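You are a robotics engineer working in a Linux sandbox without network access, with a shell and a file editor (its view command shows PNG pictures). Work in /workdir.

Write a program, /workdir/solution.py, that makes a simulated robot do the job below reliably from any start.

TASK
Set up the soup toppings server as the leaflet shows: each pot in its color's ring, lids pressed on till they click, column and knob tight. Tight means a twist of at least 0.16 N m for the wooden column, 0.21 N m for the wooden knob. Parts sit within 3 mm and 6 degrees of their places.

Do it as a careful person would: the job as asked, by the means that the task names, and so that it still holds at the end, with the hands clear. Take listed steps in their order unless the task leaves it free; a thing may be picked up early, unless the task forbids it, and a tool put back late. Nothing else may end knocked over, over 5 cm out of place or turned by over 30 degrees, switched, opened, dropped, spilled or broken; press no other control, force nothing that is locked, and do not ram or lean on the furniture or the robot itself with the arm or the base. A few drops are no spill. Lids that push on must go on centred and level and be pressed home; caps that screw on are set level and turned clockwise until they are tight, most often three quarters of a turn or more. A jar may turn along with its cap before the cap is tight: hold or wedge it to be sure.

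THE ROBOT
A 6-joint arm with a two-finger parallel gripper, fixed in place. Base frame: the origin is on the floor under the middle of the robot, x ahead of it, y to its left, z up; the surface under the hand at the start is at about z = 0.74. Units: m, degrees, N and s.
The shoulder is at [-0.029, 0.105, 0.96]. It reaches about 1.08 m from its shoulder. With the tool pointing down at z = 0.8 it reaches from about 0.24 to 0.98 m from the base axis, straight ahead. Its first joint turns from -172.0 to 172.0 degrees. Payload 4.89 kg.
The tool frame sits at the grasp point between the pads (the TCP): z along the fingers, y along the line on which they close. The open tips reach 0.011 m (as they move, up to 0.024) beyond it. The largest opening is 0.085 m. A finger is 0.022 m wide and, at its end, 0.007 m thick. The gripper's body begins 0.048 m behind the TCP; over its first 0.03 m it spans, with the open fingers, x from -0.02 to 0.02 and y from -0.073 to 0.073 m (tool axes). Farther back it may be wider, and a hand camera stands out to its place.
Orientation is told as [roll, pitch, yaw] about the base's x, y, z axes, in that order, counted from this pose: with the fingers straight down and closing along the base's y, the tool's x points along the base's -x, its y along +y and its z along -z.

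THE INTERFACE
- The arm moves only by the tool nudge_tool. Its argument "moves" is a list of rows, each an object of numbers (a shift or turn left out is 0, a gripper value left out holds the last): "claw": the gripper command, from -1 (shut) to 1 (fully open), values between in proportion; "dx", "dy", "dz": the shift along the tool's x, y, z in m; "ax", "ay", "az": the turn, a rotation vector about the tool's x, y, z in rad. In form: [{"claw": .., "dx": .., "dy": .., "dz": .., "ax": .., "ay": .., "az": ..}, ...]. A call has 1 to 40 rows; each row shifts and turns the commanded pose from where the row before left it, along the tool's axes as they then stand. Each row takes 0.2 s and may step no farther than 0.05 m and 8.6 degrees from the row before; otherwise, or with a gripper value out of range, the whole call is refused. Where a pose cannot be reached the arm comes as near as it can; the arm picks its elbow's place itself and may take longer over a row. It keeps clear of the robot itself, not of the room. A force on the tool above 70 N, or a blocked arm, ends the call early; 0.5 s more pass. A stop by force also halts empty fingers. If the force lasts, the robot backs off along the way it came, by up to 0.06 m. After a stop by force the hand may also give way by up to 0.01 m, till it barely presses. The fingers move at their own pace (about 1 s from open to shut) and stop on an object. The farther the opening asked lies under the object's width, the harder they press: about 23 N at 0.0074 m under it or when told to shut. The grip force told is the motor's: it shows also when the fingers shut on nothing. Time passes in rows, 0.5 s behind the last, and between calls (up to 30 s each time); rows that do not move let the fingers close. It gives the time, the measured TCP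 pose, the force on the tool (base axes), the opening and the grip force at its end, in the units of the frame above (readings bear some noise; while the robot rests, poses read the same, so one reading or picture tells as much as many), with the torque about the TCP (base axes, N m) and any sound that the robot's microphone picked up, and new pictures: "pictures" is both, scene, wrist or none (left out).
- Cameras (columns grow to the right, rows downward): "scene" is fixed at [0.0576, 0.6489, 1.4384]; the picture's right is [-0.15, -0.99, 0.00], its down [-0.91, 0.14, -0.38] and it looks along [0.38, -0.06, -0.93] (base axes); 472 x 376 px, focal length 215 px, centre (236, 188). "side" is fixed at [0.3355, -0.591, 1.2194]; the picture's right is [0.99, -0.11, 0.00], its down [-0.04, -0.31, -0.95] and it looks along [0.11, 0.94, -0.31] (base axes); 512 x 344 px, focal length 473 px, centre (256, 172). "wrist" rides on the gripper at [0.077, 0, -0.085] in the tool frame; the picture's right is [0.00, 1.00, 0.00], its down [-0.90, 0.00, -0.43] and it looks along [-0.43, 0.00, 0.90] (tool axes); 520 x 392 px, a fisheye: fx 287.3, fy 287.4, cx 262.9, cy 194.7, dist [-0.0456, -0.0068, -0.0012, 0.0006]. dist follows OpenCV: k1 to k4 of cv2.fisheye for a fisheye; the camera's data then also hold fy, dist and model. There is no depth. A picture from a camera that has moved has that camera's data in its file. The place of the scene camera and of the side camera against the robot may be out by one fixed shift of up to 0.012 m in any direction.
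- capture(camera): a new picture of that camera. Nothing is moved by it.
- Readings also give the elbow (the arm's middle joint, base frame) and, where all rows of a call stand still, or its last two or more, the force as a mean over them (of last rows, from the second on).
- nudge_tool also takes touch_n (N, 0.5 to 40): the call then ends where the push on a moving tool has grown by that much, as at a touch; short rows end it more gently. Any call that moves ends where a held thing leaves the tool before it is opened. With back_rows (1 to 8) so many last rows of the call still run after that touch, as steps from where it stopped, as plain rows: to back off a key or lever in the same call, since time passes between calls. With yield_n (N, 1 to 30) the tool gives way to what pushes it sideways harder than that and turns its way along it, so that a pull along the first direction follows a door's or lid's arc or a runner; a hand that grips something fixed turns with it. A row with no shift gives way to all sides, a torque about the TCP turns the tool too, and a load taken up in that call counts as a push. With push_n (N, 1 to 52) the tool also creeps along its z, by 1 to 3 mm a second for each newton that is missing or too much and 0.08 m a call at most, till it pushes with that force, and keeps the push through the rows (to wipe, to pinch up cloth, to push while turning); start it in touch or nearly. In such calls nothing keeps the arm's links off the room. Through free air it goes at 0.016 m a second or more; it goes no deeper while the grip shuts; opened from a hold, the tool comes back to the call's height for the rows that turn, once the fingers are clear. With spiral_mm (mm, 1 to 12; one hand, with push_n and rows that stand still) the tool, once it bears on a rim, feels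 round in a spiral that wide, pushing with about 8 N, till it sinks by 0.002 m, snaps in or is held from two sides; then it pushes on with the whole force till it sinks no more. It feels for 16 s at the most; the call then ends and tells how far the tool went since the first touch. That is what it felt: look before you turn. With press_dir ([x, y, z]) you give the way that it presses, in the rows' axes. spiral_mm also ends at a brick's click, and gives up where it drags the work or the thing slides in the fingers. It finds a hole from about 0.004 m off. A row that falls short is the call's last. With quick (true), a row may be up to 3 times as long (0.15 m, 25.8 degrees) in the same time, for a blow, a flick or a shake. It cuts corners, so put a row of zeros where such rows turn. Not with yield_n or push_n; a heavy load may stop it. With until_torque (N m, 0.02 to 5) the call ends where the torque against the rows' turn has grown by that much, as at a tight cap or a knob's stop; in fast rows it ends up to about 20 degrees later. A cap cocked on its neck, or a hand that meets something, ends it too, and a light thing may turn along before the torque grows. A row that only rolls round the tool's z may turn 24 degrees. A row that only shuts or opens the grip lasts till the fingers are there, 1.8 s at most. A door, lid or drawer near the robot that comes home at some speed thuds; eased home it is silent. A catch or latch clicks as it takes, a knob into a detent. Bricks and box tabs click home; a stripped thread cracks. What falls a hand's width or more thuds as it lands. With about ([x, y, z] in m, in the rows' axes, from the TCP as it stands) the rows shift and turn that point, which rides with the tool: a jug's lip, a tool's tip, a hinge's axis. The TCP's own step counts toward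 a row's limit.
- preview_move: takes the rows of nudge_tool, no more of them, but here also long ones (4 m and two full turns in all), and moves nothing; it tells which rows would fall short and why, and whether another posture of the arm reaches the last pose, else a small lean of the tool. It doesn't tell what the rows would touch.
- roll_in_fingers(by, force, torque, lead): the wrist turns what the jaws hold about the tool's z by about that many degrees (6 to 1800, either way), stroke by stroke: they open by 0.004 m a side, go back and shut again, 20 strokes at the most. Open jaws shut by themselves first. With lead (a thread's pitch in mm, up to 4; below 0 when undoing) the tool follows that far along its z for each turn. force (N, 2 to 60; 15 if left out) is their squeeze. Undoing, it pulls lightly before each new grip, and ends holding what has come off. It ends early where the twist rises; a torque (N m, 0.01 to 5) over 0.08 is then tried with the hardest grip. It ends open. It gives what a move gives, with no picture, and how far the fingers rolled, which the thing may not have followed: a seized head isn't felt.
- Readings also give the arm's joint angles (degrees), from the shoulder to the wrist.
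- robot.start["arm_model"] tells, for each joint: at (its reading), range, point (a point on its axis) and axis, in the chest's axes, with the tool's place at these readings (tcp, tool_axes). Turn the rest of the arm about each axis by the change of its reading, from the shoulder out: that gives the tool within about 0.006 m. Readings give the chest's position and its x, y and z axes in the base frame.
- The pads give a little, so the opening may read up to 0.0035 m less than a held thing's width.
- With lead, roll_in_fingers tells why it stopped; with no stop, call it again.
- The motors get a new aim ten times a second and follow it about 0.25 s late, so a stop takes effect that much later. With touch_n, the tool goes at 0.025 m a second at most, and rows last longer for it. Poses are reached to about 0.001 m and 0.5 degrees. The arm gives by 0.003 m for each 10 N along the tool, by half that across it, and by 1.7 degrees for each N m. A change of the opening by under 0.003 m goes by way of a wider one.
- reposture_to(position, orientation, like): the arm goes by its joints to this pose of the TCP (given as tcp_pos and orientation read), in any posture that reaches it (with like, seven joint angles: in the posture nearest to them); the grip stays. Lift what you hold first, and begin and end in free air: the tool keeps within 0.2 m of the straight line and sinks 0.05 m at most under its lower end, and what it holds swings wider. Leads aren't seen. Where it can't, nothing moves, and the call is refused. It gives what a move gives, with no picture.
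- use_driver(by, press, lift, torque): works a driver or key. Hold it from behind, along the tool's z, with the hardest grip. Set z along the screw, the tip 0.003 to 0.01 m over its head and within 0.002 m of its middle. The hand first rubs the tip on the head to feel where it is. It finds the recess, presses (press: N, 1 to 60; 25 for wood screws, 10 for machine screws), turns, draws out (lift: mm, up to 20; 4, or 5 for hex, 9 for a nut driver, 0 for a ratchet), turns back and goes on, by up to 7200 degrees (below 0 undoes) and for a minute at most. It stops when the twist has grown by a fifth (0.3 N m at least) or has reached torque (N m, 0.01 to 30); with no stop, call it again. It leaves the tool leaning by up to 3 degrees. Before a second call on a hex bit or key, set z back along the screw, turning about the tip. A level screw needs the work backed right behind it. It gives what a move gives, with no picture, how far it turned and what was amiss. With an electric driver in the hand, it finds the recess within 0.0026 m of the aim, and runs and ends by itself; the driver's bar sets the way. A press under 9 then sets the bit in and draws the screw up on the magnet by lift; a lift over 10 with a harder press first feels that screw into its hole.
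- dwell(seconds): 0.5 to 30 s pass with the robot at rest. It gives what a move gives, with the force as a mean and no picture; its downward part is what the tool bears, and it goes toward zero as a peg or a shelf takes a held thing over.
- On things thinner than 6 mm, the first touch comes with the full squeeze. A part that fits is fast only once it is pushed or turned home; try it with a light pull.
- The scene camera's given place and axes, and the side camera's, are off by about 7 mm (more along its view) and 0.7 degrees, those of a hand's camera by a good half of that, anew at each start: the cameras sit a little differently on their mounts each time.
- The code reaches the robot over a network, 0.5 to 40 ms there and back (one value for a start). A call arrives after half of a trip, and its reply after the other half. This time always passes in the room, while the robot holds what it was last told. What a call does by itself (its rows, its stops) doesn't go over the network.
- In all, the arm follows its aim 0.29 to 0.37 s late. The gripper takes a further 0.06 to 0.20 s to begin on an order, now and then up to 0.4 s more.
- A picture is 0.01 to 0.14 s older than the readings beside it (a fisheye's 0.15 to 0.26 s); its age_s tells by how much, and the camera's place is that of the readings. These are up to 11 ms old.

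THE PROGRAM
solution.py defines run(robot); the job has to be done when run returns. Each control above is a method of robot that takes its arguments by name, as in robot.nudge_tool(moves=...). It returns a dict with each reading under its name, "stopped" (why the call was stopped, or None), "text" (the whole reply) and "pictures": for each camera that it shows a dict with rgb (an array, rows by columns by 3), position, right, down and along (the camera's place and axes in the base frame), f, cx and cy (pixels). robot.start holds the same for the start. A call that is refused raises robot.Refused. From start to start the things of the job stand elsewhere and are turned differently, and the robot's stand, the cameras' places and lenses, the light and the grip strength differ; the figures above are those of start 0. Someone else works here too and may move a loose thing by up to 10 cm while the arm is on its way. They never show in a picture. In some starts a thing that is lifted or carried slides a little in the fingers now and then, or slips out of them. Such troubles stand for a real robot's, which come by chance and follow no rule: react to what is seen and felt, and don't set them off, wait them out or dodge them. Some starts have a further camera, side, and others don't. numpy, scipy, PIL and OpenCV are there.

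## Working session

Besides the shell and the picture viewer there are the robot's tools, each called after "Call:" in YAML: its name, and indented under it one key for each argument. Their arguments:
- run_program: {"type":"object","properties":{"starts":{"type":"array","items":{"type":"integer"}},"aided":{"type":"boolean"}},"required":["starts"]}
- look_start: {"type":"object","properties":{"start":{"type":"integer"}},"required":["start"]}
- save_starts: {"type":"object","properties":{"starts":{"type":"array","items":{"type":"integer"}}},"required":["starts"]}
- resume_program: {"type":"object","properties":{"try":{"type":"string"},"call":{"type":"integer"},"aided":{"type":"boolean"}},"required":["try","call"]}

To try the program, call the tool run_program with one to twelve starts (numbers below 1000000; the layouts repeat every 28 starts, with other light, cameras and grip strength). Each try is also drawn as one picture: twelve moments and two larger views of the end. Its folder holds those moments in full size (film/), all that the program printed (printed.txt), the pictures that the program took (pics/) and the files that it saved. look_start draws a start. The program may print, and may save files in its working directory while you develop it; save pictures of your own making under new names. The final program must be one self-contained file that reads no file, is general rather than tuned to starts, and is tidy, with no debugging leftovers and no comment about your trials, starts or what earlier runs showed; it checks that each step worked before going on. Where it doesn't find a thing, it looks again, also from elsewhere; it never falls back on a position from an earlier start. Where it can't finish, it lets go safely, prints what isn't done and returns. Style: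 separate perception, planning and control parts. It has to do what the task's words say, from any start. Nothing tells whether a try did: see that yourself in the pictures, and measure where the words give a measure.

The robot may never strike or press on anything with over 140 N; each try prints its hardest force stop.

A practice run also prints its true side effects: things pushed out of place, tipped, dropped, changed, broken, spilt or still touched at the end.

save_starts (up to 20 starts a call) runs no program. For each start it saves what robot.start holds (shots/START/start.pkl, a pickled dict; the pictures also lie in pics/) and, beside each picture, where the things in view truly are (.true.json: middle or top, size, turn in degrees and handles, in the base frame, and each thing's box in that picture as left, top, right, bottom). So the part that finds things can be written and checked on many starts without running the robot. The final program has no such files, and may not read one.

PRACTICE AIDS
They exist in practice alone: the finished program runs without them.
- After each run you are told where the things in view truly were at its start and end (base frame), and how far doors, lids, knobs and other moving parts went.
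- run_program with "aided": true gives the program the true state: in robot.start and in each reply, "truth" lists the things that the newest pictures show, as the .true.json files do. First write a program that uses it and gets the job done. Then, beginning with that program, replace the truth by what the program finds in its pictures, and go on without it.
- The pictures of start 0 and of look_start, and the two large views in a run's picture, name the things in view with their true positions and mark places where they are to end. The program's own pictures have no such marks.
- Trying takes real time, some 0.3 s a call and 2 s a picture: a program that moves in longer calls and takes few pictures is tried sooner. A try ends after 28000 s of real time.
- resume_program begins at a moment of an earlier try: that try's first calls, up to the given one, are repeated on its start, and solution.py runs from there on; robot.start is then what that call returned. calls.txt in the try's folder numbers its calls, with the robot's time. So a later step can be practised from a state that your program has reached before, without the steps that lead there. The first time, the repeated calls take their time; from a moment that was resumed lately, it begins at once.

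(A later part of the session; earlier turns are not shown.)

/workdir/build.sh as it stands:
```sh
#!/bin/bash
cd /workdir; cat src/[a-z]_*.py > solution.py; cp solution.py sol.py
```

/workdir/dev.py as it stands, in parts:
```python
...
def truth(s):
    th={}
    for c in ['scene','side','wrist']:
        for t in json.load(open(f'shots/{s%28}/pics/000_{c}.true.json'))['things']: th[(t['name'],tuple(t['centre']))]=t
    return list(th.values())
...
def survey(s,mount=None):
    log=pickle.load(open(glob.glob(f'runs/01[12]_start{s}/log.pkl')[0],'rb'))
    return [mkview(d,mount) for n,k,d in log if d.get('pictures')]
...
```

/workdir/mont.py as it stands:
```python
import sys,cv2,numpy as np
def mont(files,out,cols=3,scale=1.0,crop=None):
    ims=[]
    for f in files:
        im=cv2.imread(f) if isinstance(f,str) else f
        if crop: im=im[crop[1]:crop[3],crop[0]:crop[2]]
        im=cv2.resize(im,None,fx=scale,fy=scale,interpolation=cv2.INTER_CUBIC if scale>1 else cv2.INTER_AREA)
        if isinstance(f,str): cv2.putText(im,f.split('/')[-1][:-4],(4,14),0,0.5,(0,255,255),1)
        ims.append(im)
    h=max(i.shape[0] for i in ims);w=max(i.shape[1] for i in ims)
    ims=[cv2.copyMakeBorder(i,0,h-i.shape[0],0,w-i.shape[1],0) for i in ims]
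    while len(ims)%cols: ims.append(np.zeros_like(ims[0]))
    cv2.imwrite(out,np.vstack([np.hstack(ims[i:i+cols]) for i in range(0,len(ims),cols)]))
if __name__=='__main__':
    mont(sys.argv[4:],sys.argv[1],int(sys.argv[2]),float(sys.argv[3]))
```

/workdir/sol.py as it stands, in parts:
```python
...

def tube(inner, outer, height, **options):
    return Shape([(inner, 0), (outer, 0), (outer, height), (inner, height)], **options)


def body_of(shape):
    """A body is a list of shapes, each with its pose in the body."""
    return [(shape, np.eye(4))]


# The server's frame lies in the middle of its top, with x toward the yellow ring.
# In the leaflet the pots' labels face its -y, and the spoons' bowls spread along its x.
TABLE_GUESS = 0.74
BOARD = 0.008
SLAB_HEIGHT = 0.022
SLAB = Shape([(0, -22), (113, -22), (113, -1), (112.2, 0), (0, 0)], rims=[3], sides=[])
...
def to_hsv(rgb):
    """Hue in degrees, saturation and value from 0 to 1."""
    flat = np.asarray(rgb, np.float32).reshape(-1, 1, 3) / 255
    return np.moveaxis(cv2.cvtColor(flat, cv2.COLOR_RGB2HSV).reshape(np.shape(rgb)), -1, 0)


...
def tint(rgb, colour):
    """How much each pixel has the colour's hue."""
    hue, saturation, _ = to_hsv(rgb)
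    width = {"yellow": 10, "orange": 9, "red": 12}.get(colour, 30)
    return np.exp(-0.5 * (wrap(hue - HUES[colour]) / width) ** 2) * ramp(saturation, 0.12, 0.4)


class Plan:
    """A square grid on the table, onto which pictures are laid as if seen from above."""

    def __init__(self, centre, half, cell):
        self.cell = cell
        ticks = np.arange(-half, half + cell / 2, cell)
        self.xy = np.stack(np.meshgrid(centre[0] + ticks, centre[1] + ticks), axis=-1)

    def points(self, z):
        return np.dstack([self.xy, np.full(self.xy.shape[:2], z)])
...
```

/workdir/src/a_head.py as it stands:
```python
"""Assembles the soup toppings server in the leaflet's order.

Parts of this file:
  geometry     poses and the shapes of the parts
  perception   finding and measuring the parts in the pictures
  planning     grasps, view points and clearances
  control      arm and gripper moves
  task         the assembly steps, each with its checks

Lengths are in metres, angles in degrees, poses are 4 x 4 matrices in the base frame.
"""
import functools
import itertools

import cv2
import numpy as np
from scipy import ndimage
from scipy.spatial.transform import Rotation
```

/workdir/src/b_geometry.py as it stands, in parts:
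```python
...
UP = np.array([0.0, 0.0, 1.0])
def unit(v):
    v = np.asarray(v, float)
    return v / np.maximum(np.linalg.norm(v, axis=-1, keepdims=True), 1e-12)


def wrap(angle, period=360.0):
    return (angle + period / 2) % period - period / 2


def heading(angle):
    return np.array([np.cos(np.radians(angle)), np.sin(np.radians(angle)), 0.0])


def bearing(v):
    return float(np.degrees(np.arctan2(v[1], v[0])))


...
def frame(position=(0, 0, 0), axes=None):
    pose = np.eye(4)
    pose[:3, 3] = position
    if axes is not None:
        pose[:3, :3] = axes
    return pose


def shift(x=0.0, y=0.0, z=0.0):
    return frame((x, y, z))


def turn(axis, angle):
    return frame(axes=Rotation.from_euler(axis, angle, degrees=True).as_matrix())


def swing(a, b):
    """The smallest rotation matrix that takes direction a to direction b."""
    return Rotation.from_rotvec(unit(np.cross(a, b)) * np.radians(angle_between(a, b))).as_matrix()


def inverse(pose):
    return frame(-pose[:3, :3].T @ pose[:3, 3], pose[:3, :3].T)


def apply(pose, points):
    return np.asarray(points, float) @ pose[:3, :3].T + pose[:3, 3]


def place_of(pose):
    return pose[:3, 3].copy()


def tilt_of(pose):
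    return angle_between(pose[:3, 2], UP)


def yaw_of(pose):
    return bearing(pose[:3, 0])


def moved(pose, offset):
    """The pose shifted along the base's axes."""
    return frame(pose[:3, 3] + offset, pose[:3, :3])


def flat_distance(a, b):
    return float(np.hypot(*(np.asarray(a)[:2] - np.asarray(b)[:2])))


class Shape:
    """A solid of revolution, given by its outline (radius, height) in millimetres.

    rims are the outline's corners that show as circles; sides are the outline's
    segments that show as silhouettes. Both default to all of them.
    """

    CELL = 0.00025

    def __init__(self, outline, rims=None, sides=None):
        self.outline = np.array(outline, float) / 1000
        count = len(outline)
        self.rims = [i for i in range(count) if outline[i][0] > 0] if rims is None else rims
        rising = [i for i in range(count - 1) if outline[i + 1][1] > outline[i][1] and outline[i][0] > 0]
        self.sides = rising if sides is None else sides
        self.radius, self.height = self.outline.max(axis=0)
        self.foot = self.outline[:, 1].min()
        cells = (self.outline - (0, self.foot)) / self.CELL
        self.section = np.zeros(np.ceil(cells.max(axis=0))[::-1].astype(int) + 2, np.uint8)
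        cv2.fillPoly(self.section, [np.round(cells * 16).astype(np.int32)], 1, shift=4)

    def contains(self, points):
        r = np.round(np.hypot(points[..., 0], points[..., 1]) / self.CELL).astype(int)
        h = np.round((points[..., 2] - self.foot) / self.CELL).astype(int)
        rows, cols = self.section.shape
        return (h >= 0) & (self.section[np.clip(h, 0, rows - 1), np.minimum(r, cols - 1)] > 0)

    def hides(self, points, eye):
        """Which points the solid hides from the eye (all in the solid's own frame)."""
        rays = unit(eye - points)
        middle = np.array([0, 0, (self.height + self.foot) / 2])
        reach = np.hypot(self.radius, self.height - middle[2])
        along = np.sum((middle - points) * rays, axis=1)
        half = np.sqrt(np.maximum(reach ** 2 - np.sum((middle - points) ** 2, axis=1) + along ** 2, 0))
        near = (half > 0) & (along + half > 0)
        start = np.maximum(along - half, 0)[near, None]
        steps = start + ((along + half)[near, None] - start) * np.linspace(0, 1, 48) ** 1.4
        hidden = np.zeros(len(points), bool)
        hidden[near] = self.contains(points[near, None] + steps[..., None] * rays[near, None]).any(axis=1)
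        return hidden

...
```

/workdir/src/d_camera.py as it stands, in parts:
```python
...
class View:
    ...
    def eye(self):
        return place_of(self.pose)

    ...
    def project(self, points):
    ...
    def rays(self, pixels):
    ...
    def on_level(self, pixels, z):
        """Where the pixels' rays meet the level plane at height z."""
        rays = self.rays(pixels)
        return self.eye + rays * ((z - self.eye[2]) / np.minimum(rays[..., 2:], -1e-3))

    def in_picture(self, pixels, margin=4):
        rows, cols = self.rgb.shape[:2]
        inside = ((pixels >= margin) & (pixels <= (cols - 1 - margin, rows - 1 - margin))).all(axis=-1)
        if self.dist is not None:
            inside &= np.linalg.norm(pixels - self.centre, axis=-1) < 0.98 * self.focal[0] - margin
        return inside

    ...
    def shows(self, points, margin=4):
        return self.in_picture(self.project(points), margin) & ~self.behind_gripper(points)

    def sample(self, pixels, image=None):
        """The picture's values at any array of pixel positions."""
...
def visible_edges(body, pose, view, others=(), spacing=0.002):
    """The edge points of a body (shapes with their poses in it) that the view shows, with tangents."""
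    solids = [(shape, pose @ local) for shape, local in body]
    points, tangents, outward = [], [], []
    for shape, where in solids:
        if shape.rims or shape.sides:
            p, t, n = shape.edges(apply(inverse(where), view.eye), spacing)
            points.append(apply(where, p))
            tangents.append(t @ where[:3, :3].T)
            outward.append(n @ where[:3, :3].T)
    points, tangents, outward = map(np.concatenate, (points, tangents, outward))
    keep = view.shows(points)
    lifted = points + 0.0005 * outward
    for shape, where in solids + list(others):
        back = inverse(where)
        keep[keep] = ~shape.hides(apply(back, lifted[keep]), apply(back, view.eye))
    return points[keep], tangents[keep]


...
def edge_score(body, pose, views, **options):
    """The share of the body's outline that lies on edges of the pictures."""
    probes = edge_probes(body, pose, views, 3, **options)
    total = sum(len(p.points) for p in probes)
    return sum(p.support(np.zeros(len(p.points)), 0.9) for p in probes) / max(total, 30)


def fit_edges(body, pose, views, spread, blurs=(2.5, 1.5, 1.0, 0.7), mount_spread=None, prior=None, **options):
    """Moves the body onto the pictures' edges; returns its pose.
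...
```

View /workdir/v/a.png

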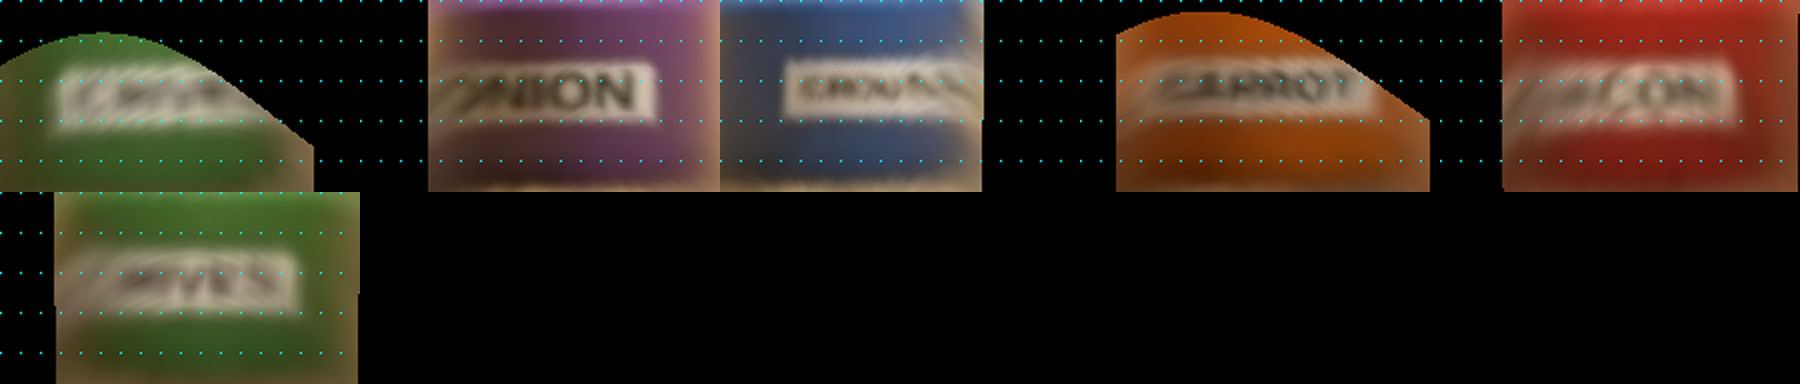

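```bash
cd /workdir; python3 - <<'E'
import re
p='src/b_geometry.py';s=open(p).read()
s=s.replace('''    def contains(self, points):
        r = np.round(np.hypot(points[..., 0], points[..., 1]) / self.CELL).astype(int)
        h = np.round((points[..., 2] - self.foot) / self.CELL).astype(int)
        rows, cols = self.section.shape
        return (h >= 0) & (self.section[np.clip(h, 0, rows - 1), np.minimum(r, cols - 1)] > 0)
''','''    def distance(self, points):
        """How far points in the solid's own frame are from it: 0 inside, MARGIN or more if far."""
        r = (np.hypot(points[..., 0], points[..., 1]) / self.CELL + 0.5).astype(int)
        h = ((points[..., 2] - self.foot + self.MARGIN) / self.CELL + 0.5).astype(int)
        rows, cols = self.field.shape
        return self.field[np.clip(h, 0, rows - 1), np.minimum(r, cols - 1)]
''')
s=s.replace('''    CELL = 0.00025
''','''    CELL = 0.00025
    MARGIN = 0.1
''')
s=s.replace('''        cells = (self.outline - (0, self.foot)) / self.CELL
        self.section = np.zeros(np.ceil(cells.max(axis=0))[::-1].astype(int) + 2, np.uint8)
        cv2.fillPoly(self.section, [np.round(cells * 16).astype(np.int32)], 1, shift=4)
''','''        cells = (self.outline - (0, self.foot - self.MARGIN)) / self.CELL
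        air = np.ones((cells.max(axis=0) + self.MARGIN / self.CELL)[::-1].astype(int), np.uint8)
        cv2.fillPoly(air, [np.round(cells * 16).astype(np.int32)], 0, shift=4)
        self.field = cv2.distanceTransform(air, cv2.DIST_L2, cv2.DIST_MASK_PRECISE) * self.CELL
''')
s=s.replace('''hidden[near] = self.contains(points[near, None] + steps[..., None] * rays[near, None]).any(axis=1)''','''hidden[near] = self.distance(points[near, None] + steps[..., None] * rays[near, None]).min(axis=1) == 0''')
s+='''

def tube(inner, outer, height, **options):
    return Shape([(inner, 0), (outer, 0), (outer, height), (inner, height)], **options)


def body_of(shape):
    """A body is a list of shapes, each with its pose in the body."""
    return [(shape, np.eye(4))]


def solids_of(body, pose):
    return [(shape, pose @ local) for shape, local in body]
'''
open(p,'w').write(s)
E
cat > src/c_parts.py <<'E'


# ======================================================================================
# The parts and the scene
# ======================================================================================

# The server's frame lies in the middle of its top, with x toward the yellow ring.
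# In the leaflet the pots' labels face its -y, and the spoons' bowls spread along its x.
TABLE_GUESS = 0.74
BOARD = 0.008
SLAB_HEIGHT = 0.022
SLAB = Shape([(0, -22), (113, -22), (113, -1), (112.2, 0), (0, 0)], rims=[3], sides=[])
STUD = Shape([(0, 0), (2.5, 0), (2.5, 10), (0, 10)], rims=[], sides=[])
RING = tube(26, 29.3, 10)
SOCKET = tube(6.2, 8.5, 28, rims=[2, 3])
RING_PLACES = [shift(*0.0732 * heading(60 * i)) for i in range(6)]
SOCKET_PLACES = [shift(*0.0982 * heading(90 + 120 * i)) for i in range(3)]
SERVER = body_of(SLAB) + body_of(STUD) + [(RING, p) for p in RING_PLACES] + [(SOCKET, p) for p in SOCKET_PLACES]
HUES = {"yellow": 42, "green": 112, "red": 359, "blue": 216, "orange": 22, "purple": 288}

# Each part's frame lies in the middle of its foot.
SHAPES = {
    "pot": Shape([(0, 0), (25, 0), (25, 47), (22.6, 48), (22.6, 42), (0, 42)], rims=[1, 2, 3], sides=[1]),
    "lid": Shape([(26, 0), (29.3, 0), (29.3, 10), (28.6, 11.3), (17.7, 11.3), (17.7, 9.5), (26, 9.5)], rims=[1, 3, 4]),
    "column": Shape([(0, 0), (12, 0), (12, 105), (2.5, 105), (2.5, 121), (0, 121)], rims=[1, 2, 4]),
    "dish": Shape([(3.3, 0), (34, 0), (50, 22), (46, 22), (30, 4), (3.3, 4)], rims=[2, 3, 4, 5], sides=[]),
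    "knob": Shape([(0, 0), (9, 0), (9, 20), (14, 27), (14, 41), (9, 46), (0, 46)], rims=[1, 3, 4, 5]),
    "spoon": Shape([(0, 0), (4.4, 0), (4.4, 66), (2, 68), (2, 84), (11.5, 93), (11.5, 106), (0, 115)],
                   rims=[1], sides=[1, 3]),
}
COUNTS = {"pot": 6, "lid": 6, "dish": 1, "column": 1, "spoon": 3, "knob": 1}
HOLDER = tube(6.3, 8.8, 28, rims=[1, 2, 3], sides=[1])
LABEL_ARC = 118.0

# The leaflet's frame lies in the middle of its lower edge, with x pointing behind it.
LEAFLET_WIDTH, LEAFLET_LENGTH = 0.42, 0.305
LEAFLET_SLOPE = turn("y", 29.0)[:3, 2]


@dataclasses.dataclass(eq=False)
class Part:
    kind: str
    pose: np.ndarray
    colour: str = ""
    views: list = dataclasses.field(default_factory=list)
    in_holder: bool = False
    placed: bool = False

    @property
    def name(self):
        return f"{self.colour} {self.kind}".strip()

    @property
    def shape(self):
        return SHAPES[self.kind]

    @property
    def body(self):
        return body_of(self.shape) + (body_of(HOLDER) if self.in_holder else [])

    @property
    def middle(self):
        return apply(self.pose, self.shape.height / 2 * UP)


@dataclasses.dataclass
class Scene:
    """What is known of the things on the table."""
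    server: np.ndarray
    leaflet: np.ndarray = None
    parts: list = dataclasses.field(default_factory=list)
    fixtures: list = dataclasses.field(default_factory=list)

    @property
    def table(self):
        return self.server[2, 3] - SLAB_HEIGHT

    def all_of(self, kind):
        return [part for part in self.parts if part.kind == kind]

    def solids(self, without=None, server=True):
        found = solids_of(SERVER, self.server) if server else []
        for part in self.parts:
            if part is not without:
                found += solids_of(part.body, part.pose)
        return found + self.fixtures

    def leaflet_distance(self, points):
        """How far points are from the leaflet, which stands like a tent."""
        if self.leaflet is None:
            return np.full(points.shape[:-1], np.inf)
        x, y, z = np.moveaxis(apply(inverse(self.leaflet), points), -1, 0)
        back, _, top = LEAFLET_LENGTH * LEAFLET_SLOPE
        face = (np.abs(x - back) - back) * LEAFLET_SLOPE[2] + z * LEAFLET_SLOPE[0]
        return np.hypot(np.maximum(np.maximum(face, z - top), 0), np.maximum(np.abs(y) - LEAFLET_WIDTH / 2, 0))


def fingertip_reach(opening):
    """How far the fingertips stand beyond the TCP; they advance as the linkage closes."""
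    return float(np.interp(opening, [0, 0.024, 0.049, 0.058, 0.07, 0.085],
                           [0.0243, 0.0240, 0.0212, 0.0193, 0.0162, 0.0108]))


def gripper_boxes(opening):
    """Boxes (low corner, high corner) in the tool frame that cover what the gripper hides."""
    half, tip = opening / 2, fingertip_reach(opening)
    boxes = [((-0.038, -0.04, -0.14), (0.038, 0.04, -0.095)), ((-0.021, -0.073, -0.095), (0.021, 0.073, -0.05))]
    for y0, y1, x, z0, z1 in ((half + 0.0005, half + 0.009, 0.012, tip - 0.04, tip + 0.001),
                              (half + 0.002, half + 0.016, 0.012, tip - 0.04, tip - 0.006),
                              (half * 0.7, half + 0.033, 0.017, -0.06, tip - 0.038)):
        boxes += [((-x, y0, z0), (x, y1, z1)), ((-x, -y1, z0), (x, -y0, z1))]
    return np.array(boxes)
E
cat > src/e_find.py <<'E'


# ======================================================================================
# Perception: finding and measuring the things
# ======================================================================================

def ramp(values, low, high):
    return np.clip((values - low) / (high - low), 0, 1)


def to_hsv(rgb):
    """Hue in degrees, saturation and value from 0 to 1."""
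    flat = np.asarray(rgb, np.float32).reshape(-1, 1, 3) / 255
    return np.moveaxis(cv2.cvtColor(flat, cv2.COLOR_RGB2HSV).reshape(np.shape(rgb)), -1, 0)


def chroma(rgb):
    """The colour without its brightness."""
    levels = np.log(rgb + 8)
    return levels - levels.mean(axis=-1, keepdims=True)


def paleness(rgb):
    _, saturation, value = to_hsv(rgb)
    return ramp(saturation, 0.36, 0.22) * ramp(value, 0.15, 0.3)


def tint(rgb, colour):
    """How much each pixel has the colour's hue."""
    hue, saturation, _ = to_hsv(rgb)
    width = {"yellow": 10, "orange": 9, "red": 12}.get(colour, 30)
    return np.exp(-0.5 * (wrap(hue - HUES[colour]) / width) ** 2) * ramp(saturation, 0.12, 0.4)


def wood_colour(view):
    hue, saturation, value = to_hsv(view.image)
    wood = (hue > 10) & (hue < 45) & (saturation > 0.3) & (saturation < 0.75) & (value > 0.2) & (view.free > 0)
    return np.median(view.image[wood if wood.sum() > 200 else view.free > 0], axis=0)


def relative_levels(view):
    """The logarithm of each pixel's colour over that of the table's wood."""
    return np.log((view.image + 8) / (wood_colour(view) + 8)).astype(np.float32)


def vividness(view):
    hue, _, value = to_hsv(view.image)
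    white = paleness(view.image) * ramp(value, 0.45, 0.65) * ramp(np.abs(wrap(hue - HUES["purple"])), 60, 90)
    apart = np.linalg.norm(chroma(view.image) - chroma(wood_colour(view)), axis=2)
    return ramp(apart, 0.12, 0.35) * (1 - white)


def whiteness(view):
    return relative_levels(view)[..., 2]


def darkness(view):
    return -relative_levels(view).mean(axis=2)


class Plan:
    """A square grid on the table, onto which pictures are laid as if seen from above."""

    COARSE = 8

    def __init__(self, centre, half, cell=0.0025):
        self.cell = cell
        count = int(np.ceil(2 * half / cell / self.COARSE))
        ticks = (np.arange(count) - (count - 1) / 2) * cell * self.COARSE
        self.coarse = np.stack(np.meshgrid(centre[0] + ticks, centre[1] + ticks), axis=-1)
        self.xy = self.fine(self.coarse)

    def fine(self, values):
        return cv2.resize(values.astype(np.float32), None, fx=self.COARSE, fy=self.COARSE)

    def lay(self, view, image, z):
        """The image's values on the level z, and how well the view shows each cell."""
        points = np.dstack([self.coarse, np.full(self.coarse.shape[:2], z)])
        pixels = self.fine(view.project(points))
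        steepness = self.fine(unit(points - view.eye)[..., 2] ** 4)
        return (cv2.remap(image.astype(np.float32), pixels, None, cv2.INTER_LINEAR),
                cv2.remap(view.free, pixels, None, cv2.INTER_NEAREST) * steepness)

    def _kernel(self, radius):
        size = int(radius / self.cell) + 2
        y, x = np.mgrid[-size:size + 1, -size:size + 1] * self.cell
        return np.hypot(x, y), np.arctan2(y, x)

    @staticmethod
    def _filter(values, kernel):
        return cv2.filter2D(values.astype(np.float32), -1, kernel.astype(np.float32), borderType=cv2.BORDER_CONSTANT)

    def band_means(self, views, images, z, bands):
        """For each band (inner and outer radius round every cell), the images' mean on the level z."""
        laid = [self.lay(view, image, z) for view, image in zip(views, images)]
        total, weight = sum(values * w for values, w in laid), sum(w for _, w in laid)
        means = []
        for inner, outer in bands:
            radius, _ = self._kernel(outer)
            kernel = (radius >= inner) & (radius <= outer)
            means.append(self._filter(total, kernel) / (self._filter(weight, kernel) + 0.03 * kernel.sum()))
        return means

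    def circle_votes(self, views, images, z, size):
        """How much of a circle round each cell runs along edges of the pictures."""
        straight = diagonal = weight = 0
        for view, image in zip(views, images):
            values, w = self.lay(view, image, z)
            gx, gy = cv2.Sobel(values, -1, 1, 0, scale=1 / 8), cv2.Sobel(values, -1, 0, 1, scale=1 / 8)
            xx, yy, xy = (np.einsum("ijk,ijk->ij", a, b) for a, b in ((gx, gx), (gy, gy), (gx, gy)))
            scale = w / (xx + yy + 0.06 ** 2)
            straight, diagonal, weight = straight + (xx - yy) * scale, diagonal + 2 * xy * scale, weight + w
        radius, angle = self._kernel(size + self.cell)
        kernel = np.exp(-0.5 * ((radius - size) / (0.6 * self.cell)) ** 2)
        kernel /= kernel.sum()
        votes = self._filter(straight, kernel * np.cos(2 * angle)) + self._filter(diagonal, kernel * np.sin(2 * angle))
        return votes / (self._filter(weight, kernel) + 0.15)

    def peaks(self, score, apart, least, count):
        """The highest scores with their places (x, y), best first."""
        score, found = score.copy(), []
        while len(found) < count and score.max() > least:
            xy = self.xy.reshape(-1, 2)[np.argmax(score)].astype(float)
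            found.append((xy, float(score.max())))
            score[np.linalg.norm(self.xy - xy, axis=-1) < apart] = -np.inf
        return found


def circle(radius, height=0.0, count=24):
    return np.array([radius * heading(360 * i / count) + height * UP for i in range(count)])


RING_TOPS = np.array([apply(place, circle(0.0277, 0.008)) for place in RING_PLACES])


def ring_tints(pose, view):
    """How much of each ring has its own colour in the picture."""
    points = apply(pose, RING_TOPS)
    rgb, seen = view.sample(view.project(points)), view.shows(points)
    return np.array([np.mean(tint(rgb[i], colour) * seen[i]) for i, colour in enumerate(HUES)])


def find_server(view, table):
    """The server's rough pose from one picture, with a score; (None, 0) where it does not show."""
    plan = Plan(view.on_level(view.centre, table), 0.8, 0.004)
    inside, around = plan.band_means([view], [paleness(view.image)], table + SLAB_HEIGHT, [(0, 0.11), (0.122, 0.145)])
    best = None, 0.0
    for xy, _ in plan.peaks(inside - around, 0.08, 0.2, 5):
        pose = shift(*xy, table + SLAB_HEIGHT)
        for step, yaws in ((0.0, range(0, 360, 6)), (0.006, (-6, 0, 6)), (0.003, (-3, 0, 3)), (0.0015, (-1, 0, 1))):
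            shifts = set(itertools.product((-step, 0, step), (-step, 0, step), (0,)))
            pose = max((moved(pose, s) @ turn("z", yaw) for s in sorted(shifts) for yaw in yaws),
                       key=lambda p: ring_tints(p, view).sum())
        score = float(np.sort(ring_tints(pose, view))[:4].mean())
        if score > best[1]:
            best = pose, score
    return best


def calibrate(server, views):
    """Fits the server's pose and the hand camera's mount to views from several sides."""
    server = fit_edges(SERVER, server, views, (0.01, 0.01, 0.005, 0, 0, 3), blurs=(6, 4), spacing=0.004)
    return fit_edges(SERVER, server, views, (0.01, 0.01, 0.01, 0, 0, 3), blurs=(4, 2.5, 1.5, 1, 0.7),
                     mount_spread=(0.004, 0.5), spacing=0.003)


def find_leaflet(views, server, facing):
    """The pose of the leaflet that stands somewhere behind the server, with a score."""
    images = [(paleness(view.image) * ramp(whiteness(view), 0.3, 0.6)).astype(np.float32) for view in views]

    def score(poses, inset):
        half = LEAFLET_WIDTH / 2
        lower = [(np.array([0, y, 0]), LEAFLET_SLOPE) for y in np.linspace(-0.9 * half, 0.9 * half, 8)]
        sides = [(s * LEAFLET_SLOPE + (0, side * half, 0), np.array([0, -side, 0]))
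                 for s in (0.02, 0.05, 0.08) for side in (-1, 1)]
        points = np.array([[p + inset * inward, p - inset * inward] for p, inward in lower + sides])
        points = np.einsum("nij,pkj->npki", poses[:, :3, :3], points) + poses[:, None, None, :3, 3]
        total = count = 0
        for view, image in zip(views, images):
            pixels = view.project(points)
            values, seen = view.sample(pixels, image), view.sample(pixels, view.free).min(axis=2)
            seen *= view.in_picture(pixels).all(axis=2)
            total, count = total + (values[..., 0] - values[..., 1]) * seen, count + seen
        return (total / (count + 0.3)).mean(axis=1)

    pose, best = shift(*server[:2, 3], server[2, 3] - SLAB_HEIGHT) @ turn("z", facing) @ shift(0.28), 0.0
    for step, counts, twist, turns in ((0.02, (9, 11), 5.0, 6), (0.007, (3, 3), 1.5, 3), (0.002, (4, 4), 0.4, 4)):
        grid = itertools.product(*(range(-n, n + 1) for n in counts + (turns,)))
        twists = {k: turn("z", k * twist) for k in range(-turns, turns + 1)}
        poses = np.array([pose @ shift(i * step, j * step) @ twists[k] for i, j, k in grid])
        scores = score(poses, step + 0.002)
        pose, best = poses[np.argmax(scores)], float(scores.max())
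    return pose, best


@dataclasses.dataclass
class Look:
    """How a kind of part stands out from the table."""
    feature: object
    bands: list       # height, the band that has the feature, and the bands that have not
    rim: tuple        # radius and height of its clearest circle
    may_lean: bool    # it may lie with one side on a board's edge


LOOKS = {
    "pot": Look(vividness, [(0.015, (0, 0.022), (0.035, 0.05)), (0.045, (0, 0.024), (0.03, 0.045))],
                (0.025, 0.0475), True),
    "lid": Look(whiteness, [(0.011, (0.019, 0.027), (0, 0.013), (0.034, 0.042))], (0.029, 0.011), True),
    "dish": Look(whiteness, [(0.02, (0, 0.045), (0.056, 0.07))], (0.05, 0.022), True),
    "column": Look(darkness, [(h, (0, 0.01), (0.018, 0.032)) for h in (0.015, 0.04, 0.065, 0.09)],
                   (0.012, 0.105), False),
    "knob": Look(darkness, [(0.01, (0, 0.009), (0.018, 0.03)), (0.03, (0, 0.013), (0.02, 0.032))],
                 (0.014, 0.036), False),
    "spoon": Look(darkness, [(h, (0, 0.007), (0.012, 0.022)) for h in (0.008, 0.02, 0.035)], (0.0085, 0.028), False),
}


def free_cells(plan, scene, without=None):
    """Where no known thing stands."""
    free = scene.leaflet_distance(np.dstack([plan.xy, np.full(plan.xy.shape[:2], scene.table)])) > 0.01
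    for shape, pose in scene.solids(without):
        free &= np.linalg.norm(plan.xy - apply(pose, shape.height / 2 * UP)[:2], axis=2) > shape.radius + 0.006
    return free


def spot(kind, views, plan, table, allowed, count):
    """Rough poses where the pictures suggest a part of this kind, with scores, best first."""
    look = LOOKS[kind]
    features, levels = [look.feature(view) for view in views], [relative_levels(view) for view in views]
    contrasts = []
    for height, *bands in look.bands:
        inside, *outside = plan.band_means(views, features, table + BOARD / 2 + height, bands)
        contrasts.append(np.clip(inside - np.max(outside, axis=0), 0, 1))
    contrast = cv2.dilate((np.mean(contrasts, axis=0) + np.min(contrasts, axis=0)) / 2, np.ones((3, 3)))
    radius, height = look.rim
    low, high = (plan.circle_votes(views, levels, table + foot + height, radius) for foot in (0, BOARD))
    score = np.sqrt(contrast * np.maximum(np.maximum(low, high), 0)) * allowed
    found = []
    for xy, value in plan.peaks(score, 0.04, 0.15, count):
        cell = np.argmin(np.linalg.norm(plan.xy - xy, axis=2))
        found.append((shift(*xy, table + BOARD * (high.flat[cell] > low.flat[cell])), value))
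    return found


def best_views(part, views, count=5):
    """The nearest of the views that show the part."""
    shown = [view for view in views if view.shows(part.middle, 12)]
    return sorted(shown, key=lambda view: np.linalg.norm(view.eye - part.middle))[:count]


def neighbours(part, solids, reach=0.13):
    return [(shape, pose) for shape, pose in solids if flat_distance(place_of(pose), part.middle) < reach + shape.radius]


def measure(part, views, others, lean=True):
    """The part's pose fitted to the views from its present one, and the share of its edges that match."""
    options = dict(others=neighbours(part, others), spacing=0.002 if part.shape.radius > 0.02 else 0.0012)
    blurs = (3.5, 2.2, 1.3, 0.8)
    upright = frame(place_of(part.pose), swing(part.pose[:3, 2], UP) @ part.pose[:3, :3])
    top = shift(z=part.shape.height)
    upright = moved(upright, place_of(part.pose @ top) - place_of(upright @ top))
    level = fit_edges(part.body, upright, views, (0.004, 0.004, 0.004, 0, 0, 0), blurs, **options)
    best = level, edge_score(part.body, level, views, **options)
    if lean and LOOKS[part.kind].may_lean:
        leaning = [level @ top @ turn("z", a) @ turn("x", 14) @ turn("z", -a) @ inverse(top) for a in range(0, 360, 45)]
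        leaning = sorted(leaning, key=lambda pose: -edge_score(part.body, pose, views, **options))[:2]
        for start in leaning + [part.pose]:
            pose = fit_edges(part.body, start, views, (0.008, 0.008, 0.005, 8, 8, 0), blurs, **options)
            score = edge_score(part.body, pose, views, **options)
            if tilt_of(pose) > 4 and score > best[1] + 0.01:
                best = pose, score
    return best


def pot_side(pose, view, heights, others):
    """The colours of a pot's wall every two degrees round it, and how squarely the view shows them."""
    points = apply(pose, np.array([circle(0.0252, height, 180) for height in heights]))
    facing = np.sum(unit(view.eye - points) * (circle(1.0, 0, 180) @ pose[:3, :3].T), axis=2)
    weight = ramp(facing, 0.15, 0.8) * view.shows(points)
    for shape, where in others:
        back = inverse(where)
        weight[weight > 0] *= ~shape.hides(apply(back, points[weight > 0]), apply(back, view.eye))
    return view.sample(view.project(points)), weight.min(axis=0) / np.linalg.norm(view.eye - place_of(pose))


def pot_tints(part, others):
    """How well the pot's wall matches each colour."""
    total, count = np.zeros(len(HUES)), 1e-6
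    for view in part.views:
        rgb, weight = pot_side(part.pose, view, (0.008, 0.011, 0.039, 0.042), neighbours(part, others))
        total += [np.sum(tint(rgb, colour).mean(axis=0) * weight) for colour in HUES]
        count += weight.sum()
    return total / count


def read_label(part, views, others):
    """The pot's pose turned so that the label lies on its -y, and whether the views settle that."""
    total, weight = np.zeros(180), np.zeros(180)
    for view in views:
        rgb, w = pot_side(part.pose, view, (0.020, 0.023, 0.026, 0.029, 0.038, 0.041), neighbours(part, others))
        band, wall = chroma(rgb[:4].mean(axis=0)), chroma(rgb[4:].mean(axis=0))
        paper = ramp(np.linalg.norm(band - wall, axis=1) / np.maximum(np.linalg.norm(wall, axis=1), 0.3), 0.25, 0.7)
        total, weight = total + paper * w ** 2, weight + w ** 2
    yaws = np.arange(0, 360, 0.5)
    label = ramp(np.abs(wrap(np.arange(0, 360, 2) - yaws[:, None] + 90)), LABEL_ARC / 2 + 3, LABEL_ARC / 2 - 3)
    misfit = np.sum(weight * (label - total / np.maximum(weight, 1e-9)) ** 2, axis=1)
    yaw = np.degrees(np.angle(np.sum(np.exp(1j * np.radians(yaws) - (misfit - misfit.min()) / 0.5))))
    margin = misfit[np.abs(wrap(yaws - yaw)) > 9].min() - misfit.min()
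    return part.pose @ turn("z", yaw), float(margin)


def detect(kind, views, plan, scene, count, without=None):
    """Parts of this kind that stand where no known thing does, with scores, best first."""
    others, found = scene.solids(without), []
    for pose, strength in spot(kind, views, plan, scene.table, free_cells(plan, scene, without), count):
        part = Part(kind, pose, in_holder=kind == "spoon")
        part.views = best_views(part, views)
        if part.views:
            part.pose, match = measure(part, part.views, others, lean=strength > 0.3)
            found.append((part, float(np.sqrt(strength * match))))
    return sorted(found, key=lambda item: -item[1])
E
python3 - <<'E'
p='/workdir/src/a_head.py';s=open(p).read()
s=s.replace('import functools','import dataclasses\nimport functools').replace('from scipy import ndimage\n','from scipy.optimize import linear_sum_assignment\n')
open(p,'w').write(s)
p='/workdir/src/d_camera.py';s=open(p).read()
s=s.replace("solids = [(shape, pose @ local) for shape, local in body]","solids = solids_of(body, pose)")
open(p,'w').write(s)
E
./build.sh
cat > t_surv.py <<'E'
from dev import *
import time,sys,os
CAL=pickle.load(open('calib.pkl','rb'))
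for s in eval(os.environ.get('S','SURV')):
    if s==15: continue
    S,m=CAL[s];V=survey(s,m);T=truth(s);t0=time.time()
    sc=Scene(S);b=bearing(place_of(S)-[.06,0,0])
    sc.leaflet,ls=find_leaflet(V[:8],S,b)
    print(s,'leaflet',place_of(sc.leaflet).round(3),round(yaw_of(sc.leaflet),1),round(ls,2),round(time.time()-t0,1))
    plan=Plan(place_of(S),.72)
    for kind,n in COUNTS.items():
        t0=time.time()
        f=detect(kind,V,plan,sc,n+2);line=f'{s} {kind}:'
        for j,(p,score) in enumerate(f):
            t=min(T,key=lambda t:flat_distance(t['centre'],p.middle));d=np.linalg.norm(t['centre']-p.middle)
            tag=t['name'].split()[-1] if d<.03 else '?'
            line+=' |' if j==n else ''
            line+=f" {'+' if tag==kind else tag}{score*100:.0f}"
            if tag==kind: line+=f"({d*1000:.0f}"+(f",t{t['tilt']}/{tilt_of(p.pose):.0f}" if t['tilt'] or tilt_of(p.pose)>1 else '')
            if tag==kind=='pot':
                ti=pot_tints(p,sc.solids());o=np.argsort(-ti);P,mg=read_label(p,p.views,sc.solids())
                line+=f",{t['name'][:3]}={list(HUES)[o[0]][:3]}{ti[o[0]]*100:.0f}/{ti[o[1]]*100:.0f},y{wrap(yaw_of(P)-t['yaw']):.0f}m{mg:.1f}"
            if tag==kind: line+=')'
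            if kind in('column','knob') and j==0: line+=f"{place_of(p.pose).round(3)}"
        sc.parts+=[p for p,_ in f[:n]]
        print(line,f'{time.time()-t0:.0f}s',flush=True)
    pickle.dump((S,sc.leaflet,[(p.kind,p.pose) for p in sc.parts]),open(f'v/scene{s}.pkl','wb'))
E
S='[1,2,3,4]' python3 - < t_surv.py
```

```text
1 leaflet [0.61  0.622 0.74 ] 44.9 0.79 0.8
1 pot: +72(1,car=ora92/26,y-4m0.0) +71(1,chi=gre46/7,y-16m0.6) +63(1,bac=red66/41,y0m3.5) +63(1,che=yel90/22,y1m9.6) +62(2,oni=pur49/9,y-17m0.0) +52(1,cro=blu48/4,y5m3.9) | ?38 7s
1 lid: +87(4) +84(1) ?84 +83(2) +79(2) +77(1) | ?15 5s
1 dish: +72(0) 3s
1 column: ?63[0.771 0.276 0.747] | ?28 ?17 3s
1 spoon: ?52 +45(0) ?23 | ?14 3s
1 knob: ?41[0.805 0.117 0.739] | ?27 2s
2 leaflet [0.607 0.608 0.74 ] 44.2 0.82 0.8
2 pot: +72(0,car=ora92/26,y-7m0.0) +68(2,che=yel97/15,y-2m11.1) +68(2,chi=gre53/6,y0m8.0) +64(1,oni=pur36/26,y2m30.7) +63(2,bac=ora68/45,y-2m3.9) +50(1,cro=blu88/7,y-3m14.7) 7s
2 lid: +86(2) +84(2) +81(2,t10/10) ?76 +76(1) +74(2) 6s
2 dish: +70(0) 3s
2 column: ?62[0.771 0.276 0.747] | ?14 2s
2 spoon: +48(1) +42(0) ?36 2s
2 knob: ?20[0.089 0.454 0.745] 2s
3 leaflet [0.63  0.602 0.74 ] 45.1 0.78 1.2
3 pot: +63(4,car=ora99/18,y0m30.3) +56(2,che=yel83/31,y1m16.4) +55(3,bac=red69/38,y-48m0.0) +51(2,oni=pur40/17,y36m0.0) +51(4,t0/15,chi=yel45/19,y154m0.0) +48(1,cro=blu77/9,y-31m0.0) | ?33 7s
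3 lid: +80(2) ?78 +78(2) +77(3) +74(2) +68(1,t15/15) 6s
3 dish: +61(2) | ?23 ?22 3s
3 column: ?55[0.771 0.275 0.748] | ?21 ?14 2s
3 spoon: ?45 +37(1) +26(25) | ?24 ?16 3s
3 knob: ?32[0.856 0.134 0.74 ] | ?20 ?17 2s
4 leaflet [0.623 0.545 0.74 ] 45.1 0.85 0.9
4 pot: +69(2,che=yel94/18,y-1m8.6) +65(2,chi=gre36/16,y6m2.8) +65(2,car=ora99/17,y0m9.3) +63(6,bac=red66/42,y2m1.9) +56(1,oni=pur60/5,y53m0.0) +44(2,cro=blu49/8,y-4m11.1) | ?13 7s
4 lid: +82(1) +82(2) +81(3,t9/9) +79(1) ?79 +75(3) 6s
4 dish: +65(1) | ?21 3s
4 column: ?60[0.736 0.24  0.746] | spoon22 ?12 4s
4 spoon: +45(1) +40(1) ?24 3s
4 knob: ?44[0.86  0.351 0.739] 3s
```

```bash
cd /workdir; python3 - <<'E'
from dev import *
CAL=pickle.load(open('calib.pkl','rb'))
ims=[]
for s in (1,2,3):
    S,m=CAL[s];V=survey(s,m)
    plan=Plan(place_of(S),.62)
    tot=w=0
    for v in V:
        a,b=plan.lay(v,v.image,.762);tot=tot+a*b[...,None];w=w+b
    im=(tot/(w[...,None]+1e-6))[::-1,:,::-1]
    ims.append(cv2.resize(np.clip(im,0,255).astype(np.uint8),None,fx=1.3,fy=1.3))
V=survey(2)
ims+=[cv2.resize(V[i].rgb[:,:,::-1],None,fx=1.24,fy=1.24) for i in (0,1,7)]
mont(ims,'v/a.png',3,1)
E
```

```text
(no output)
```

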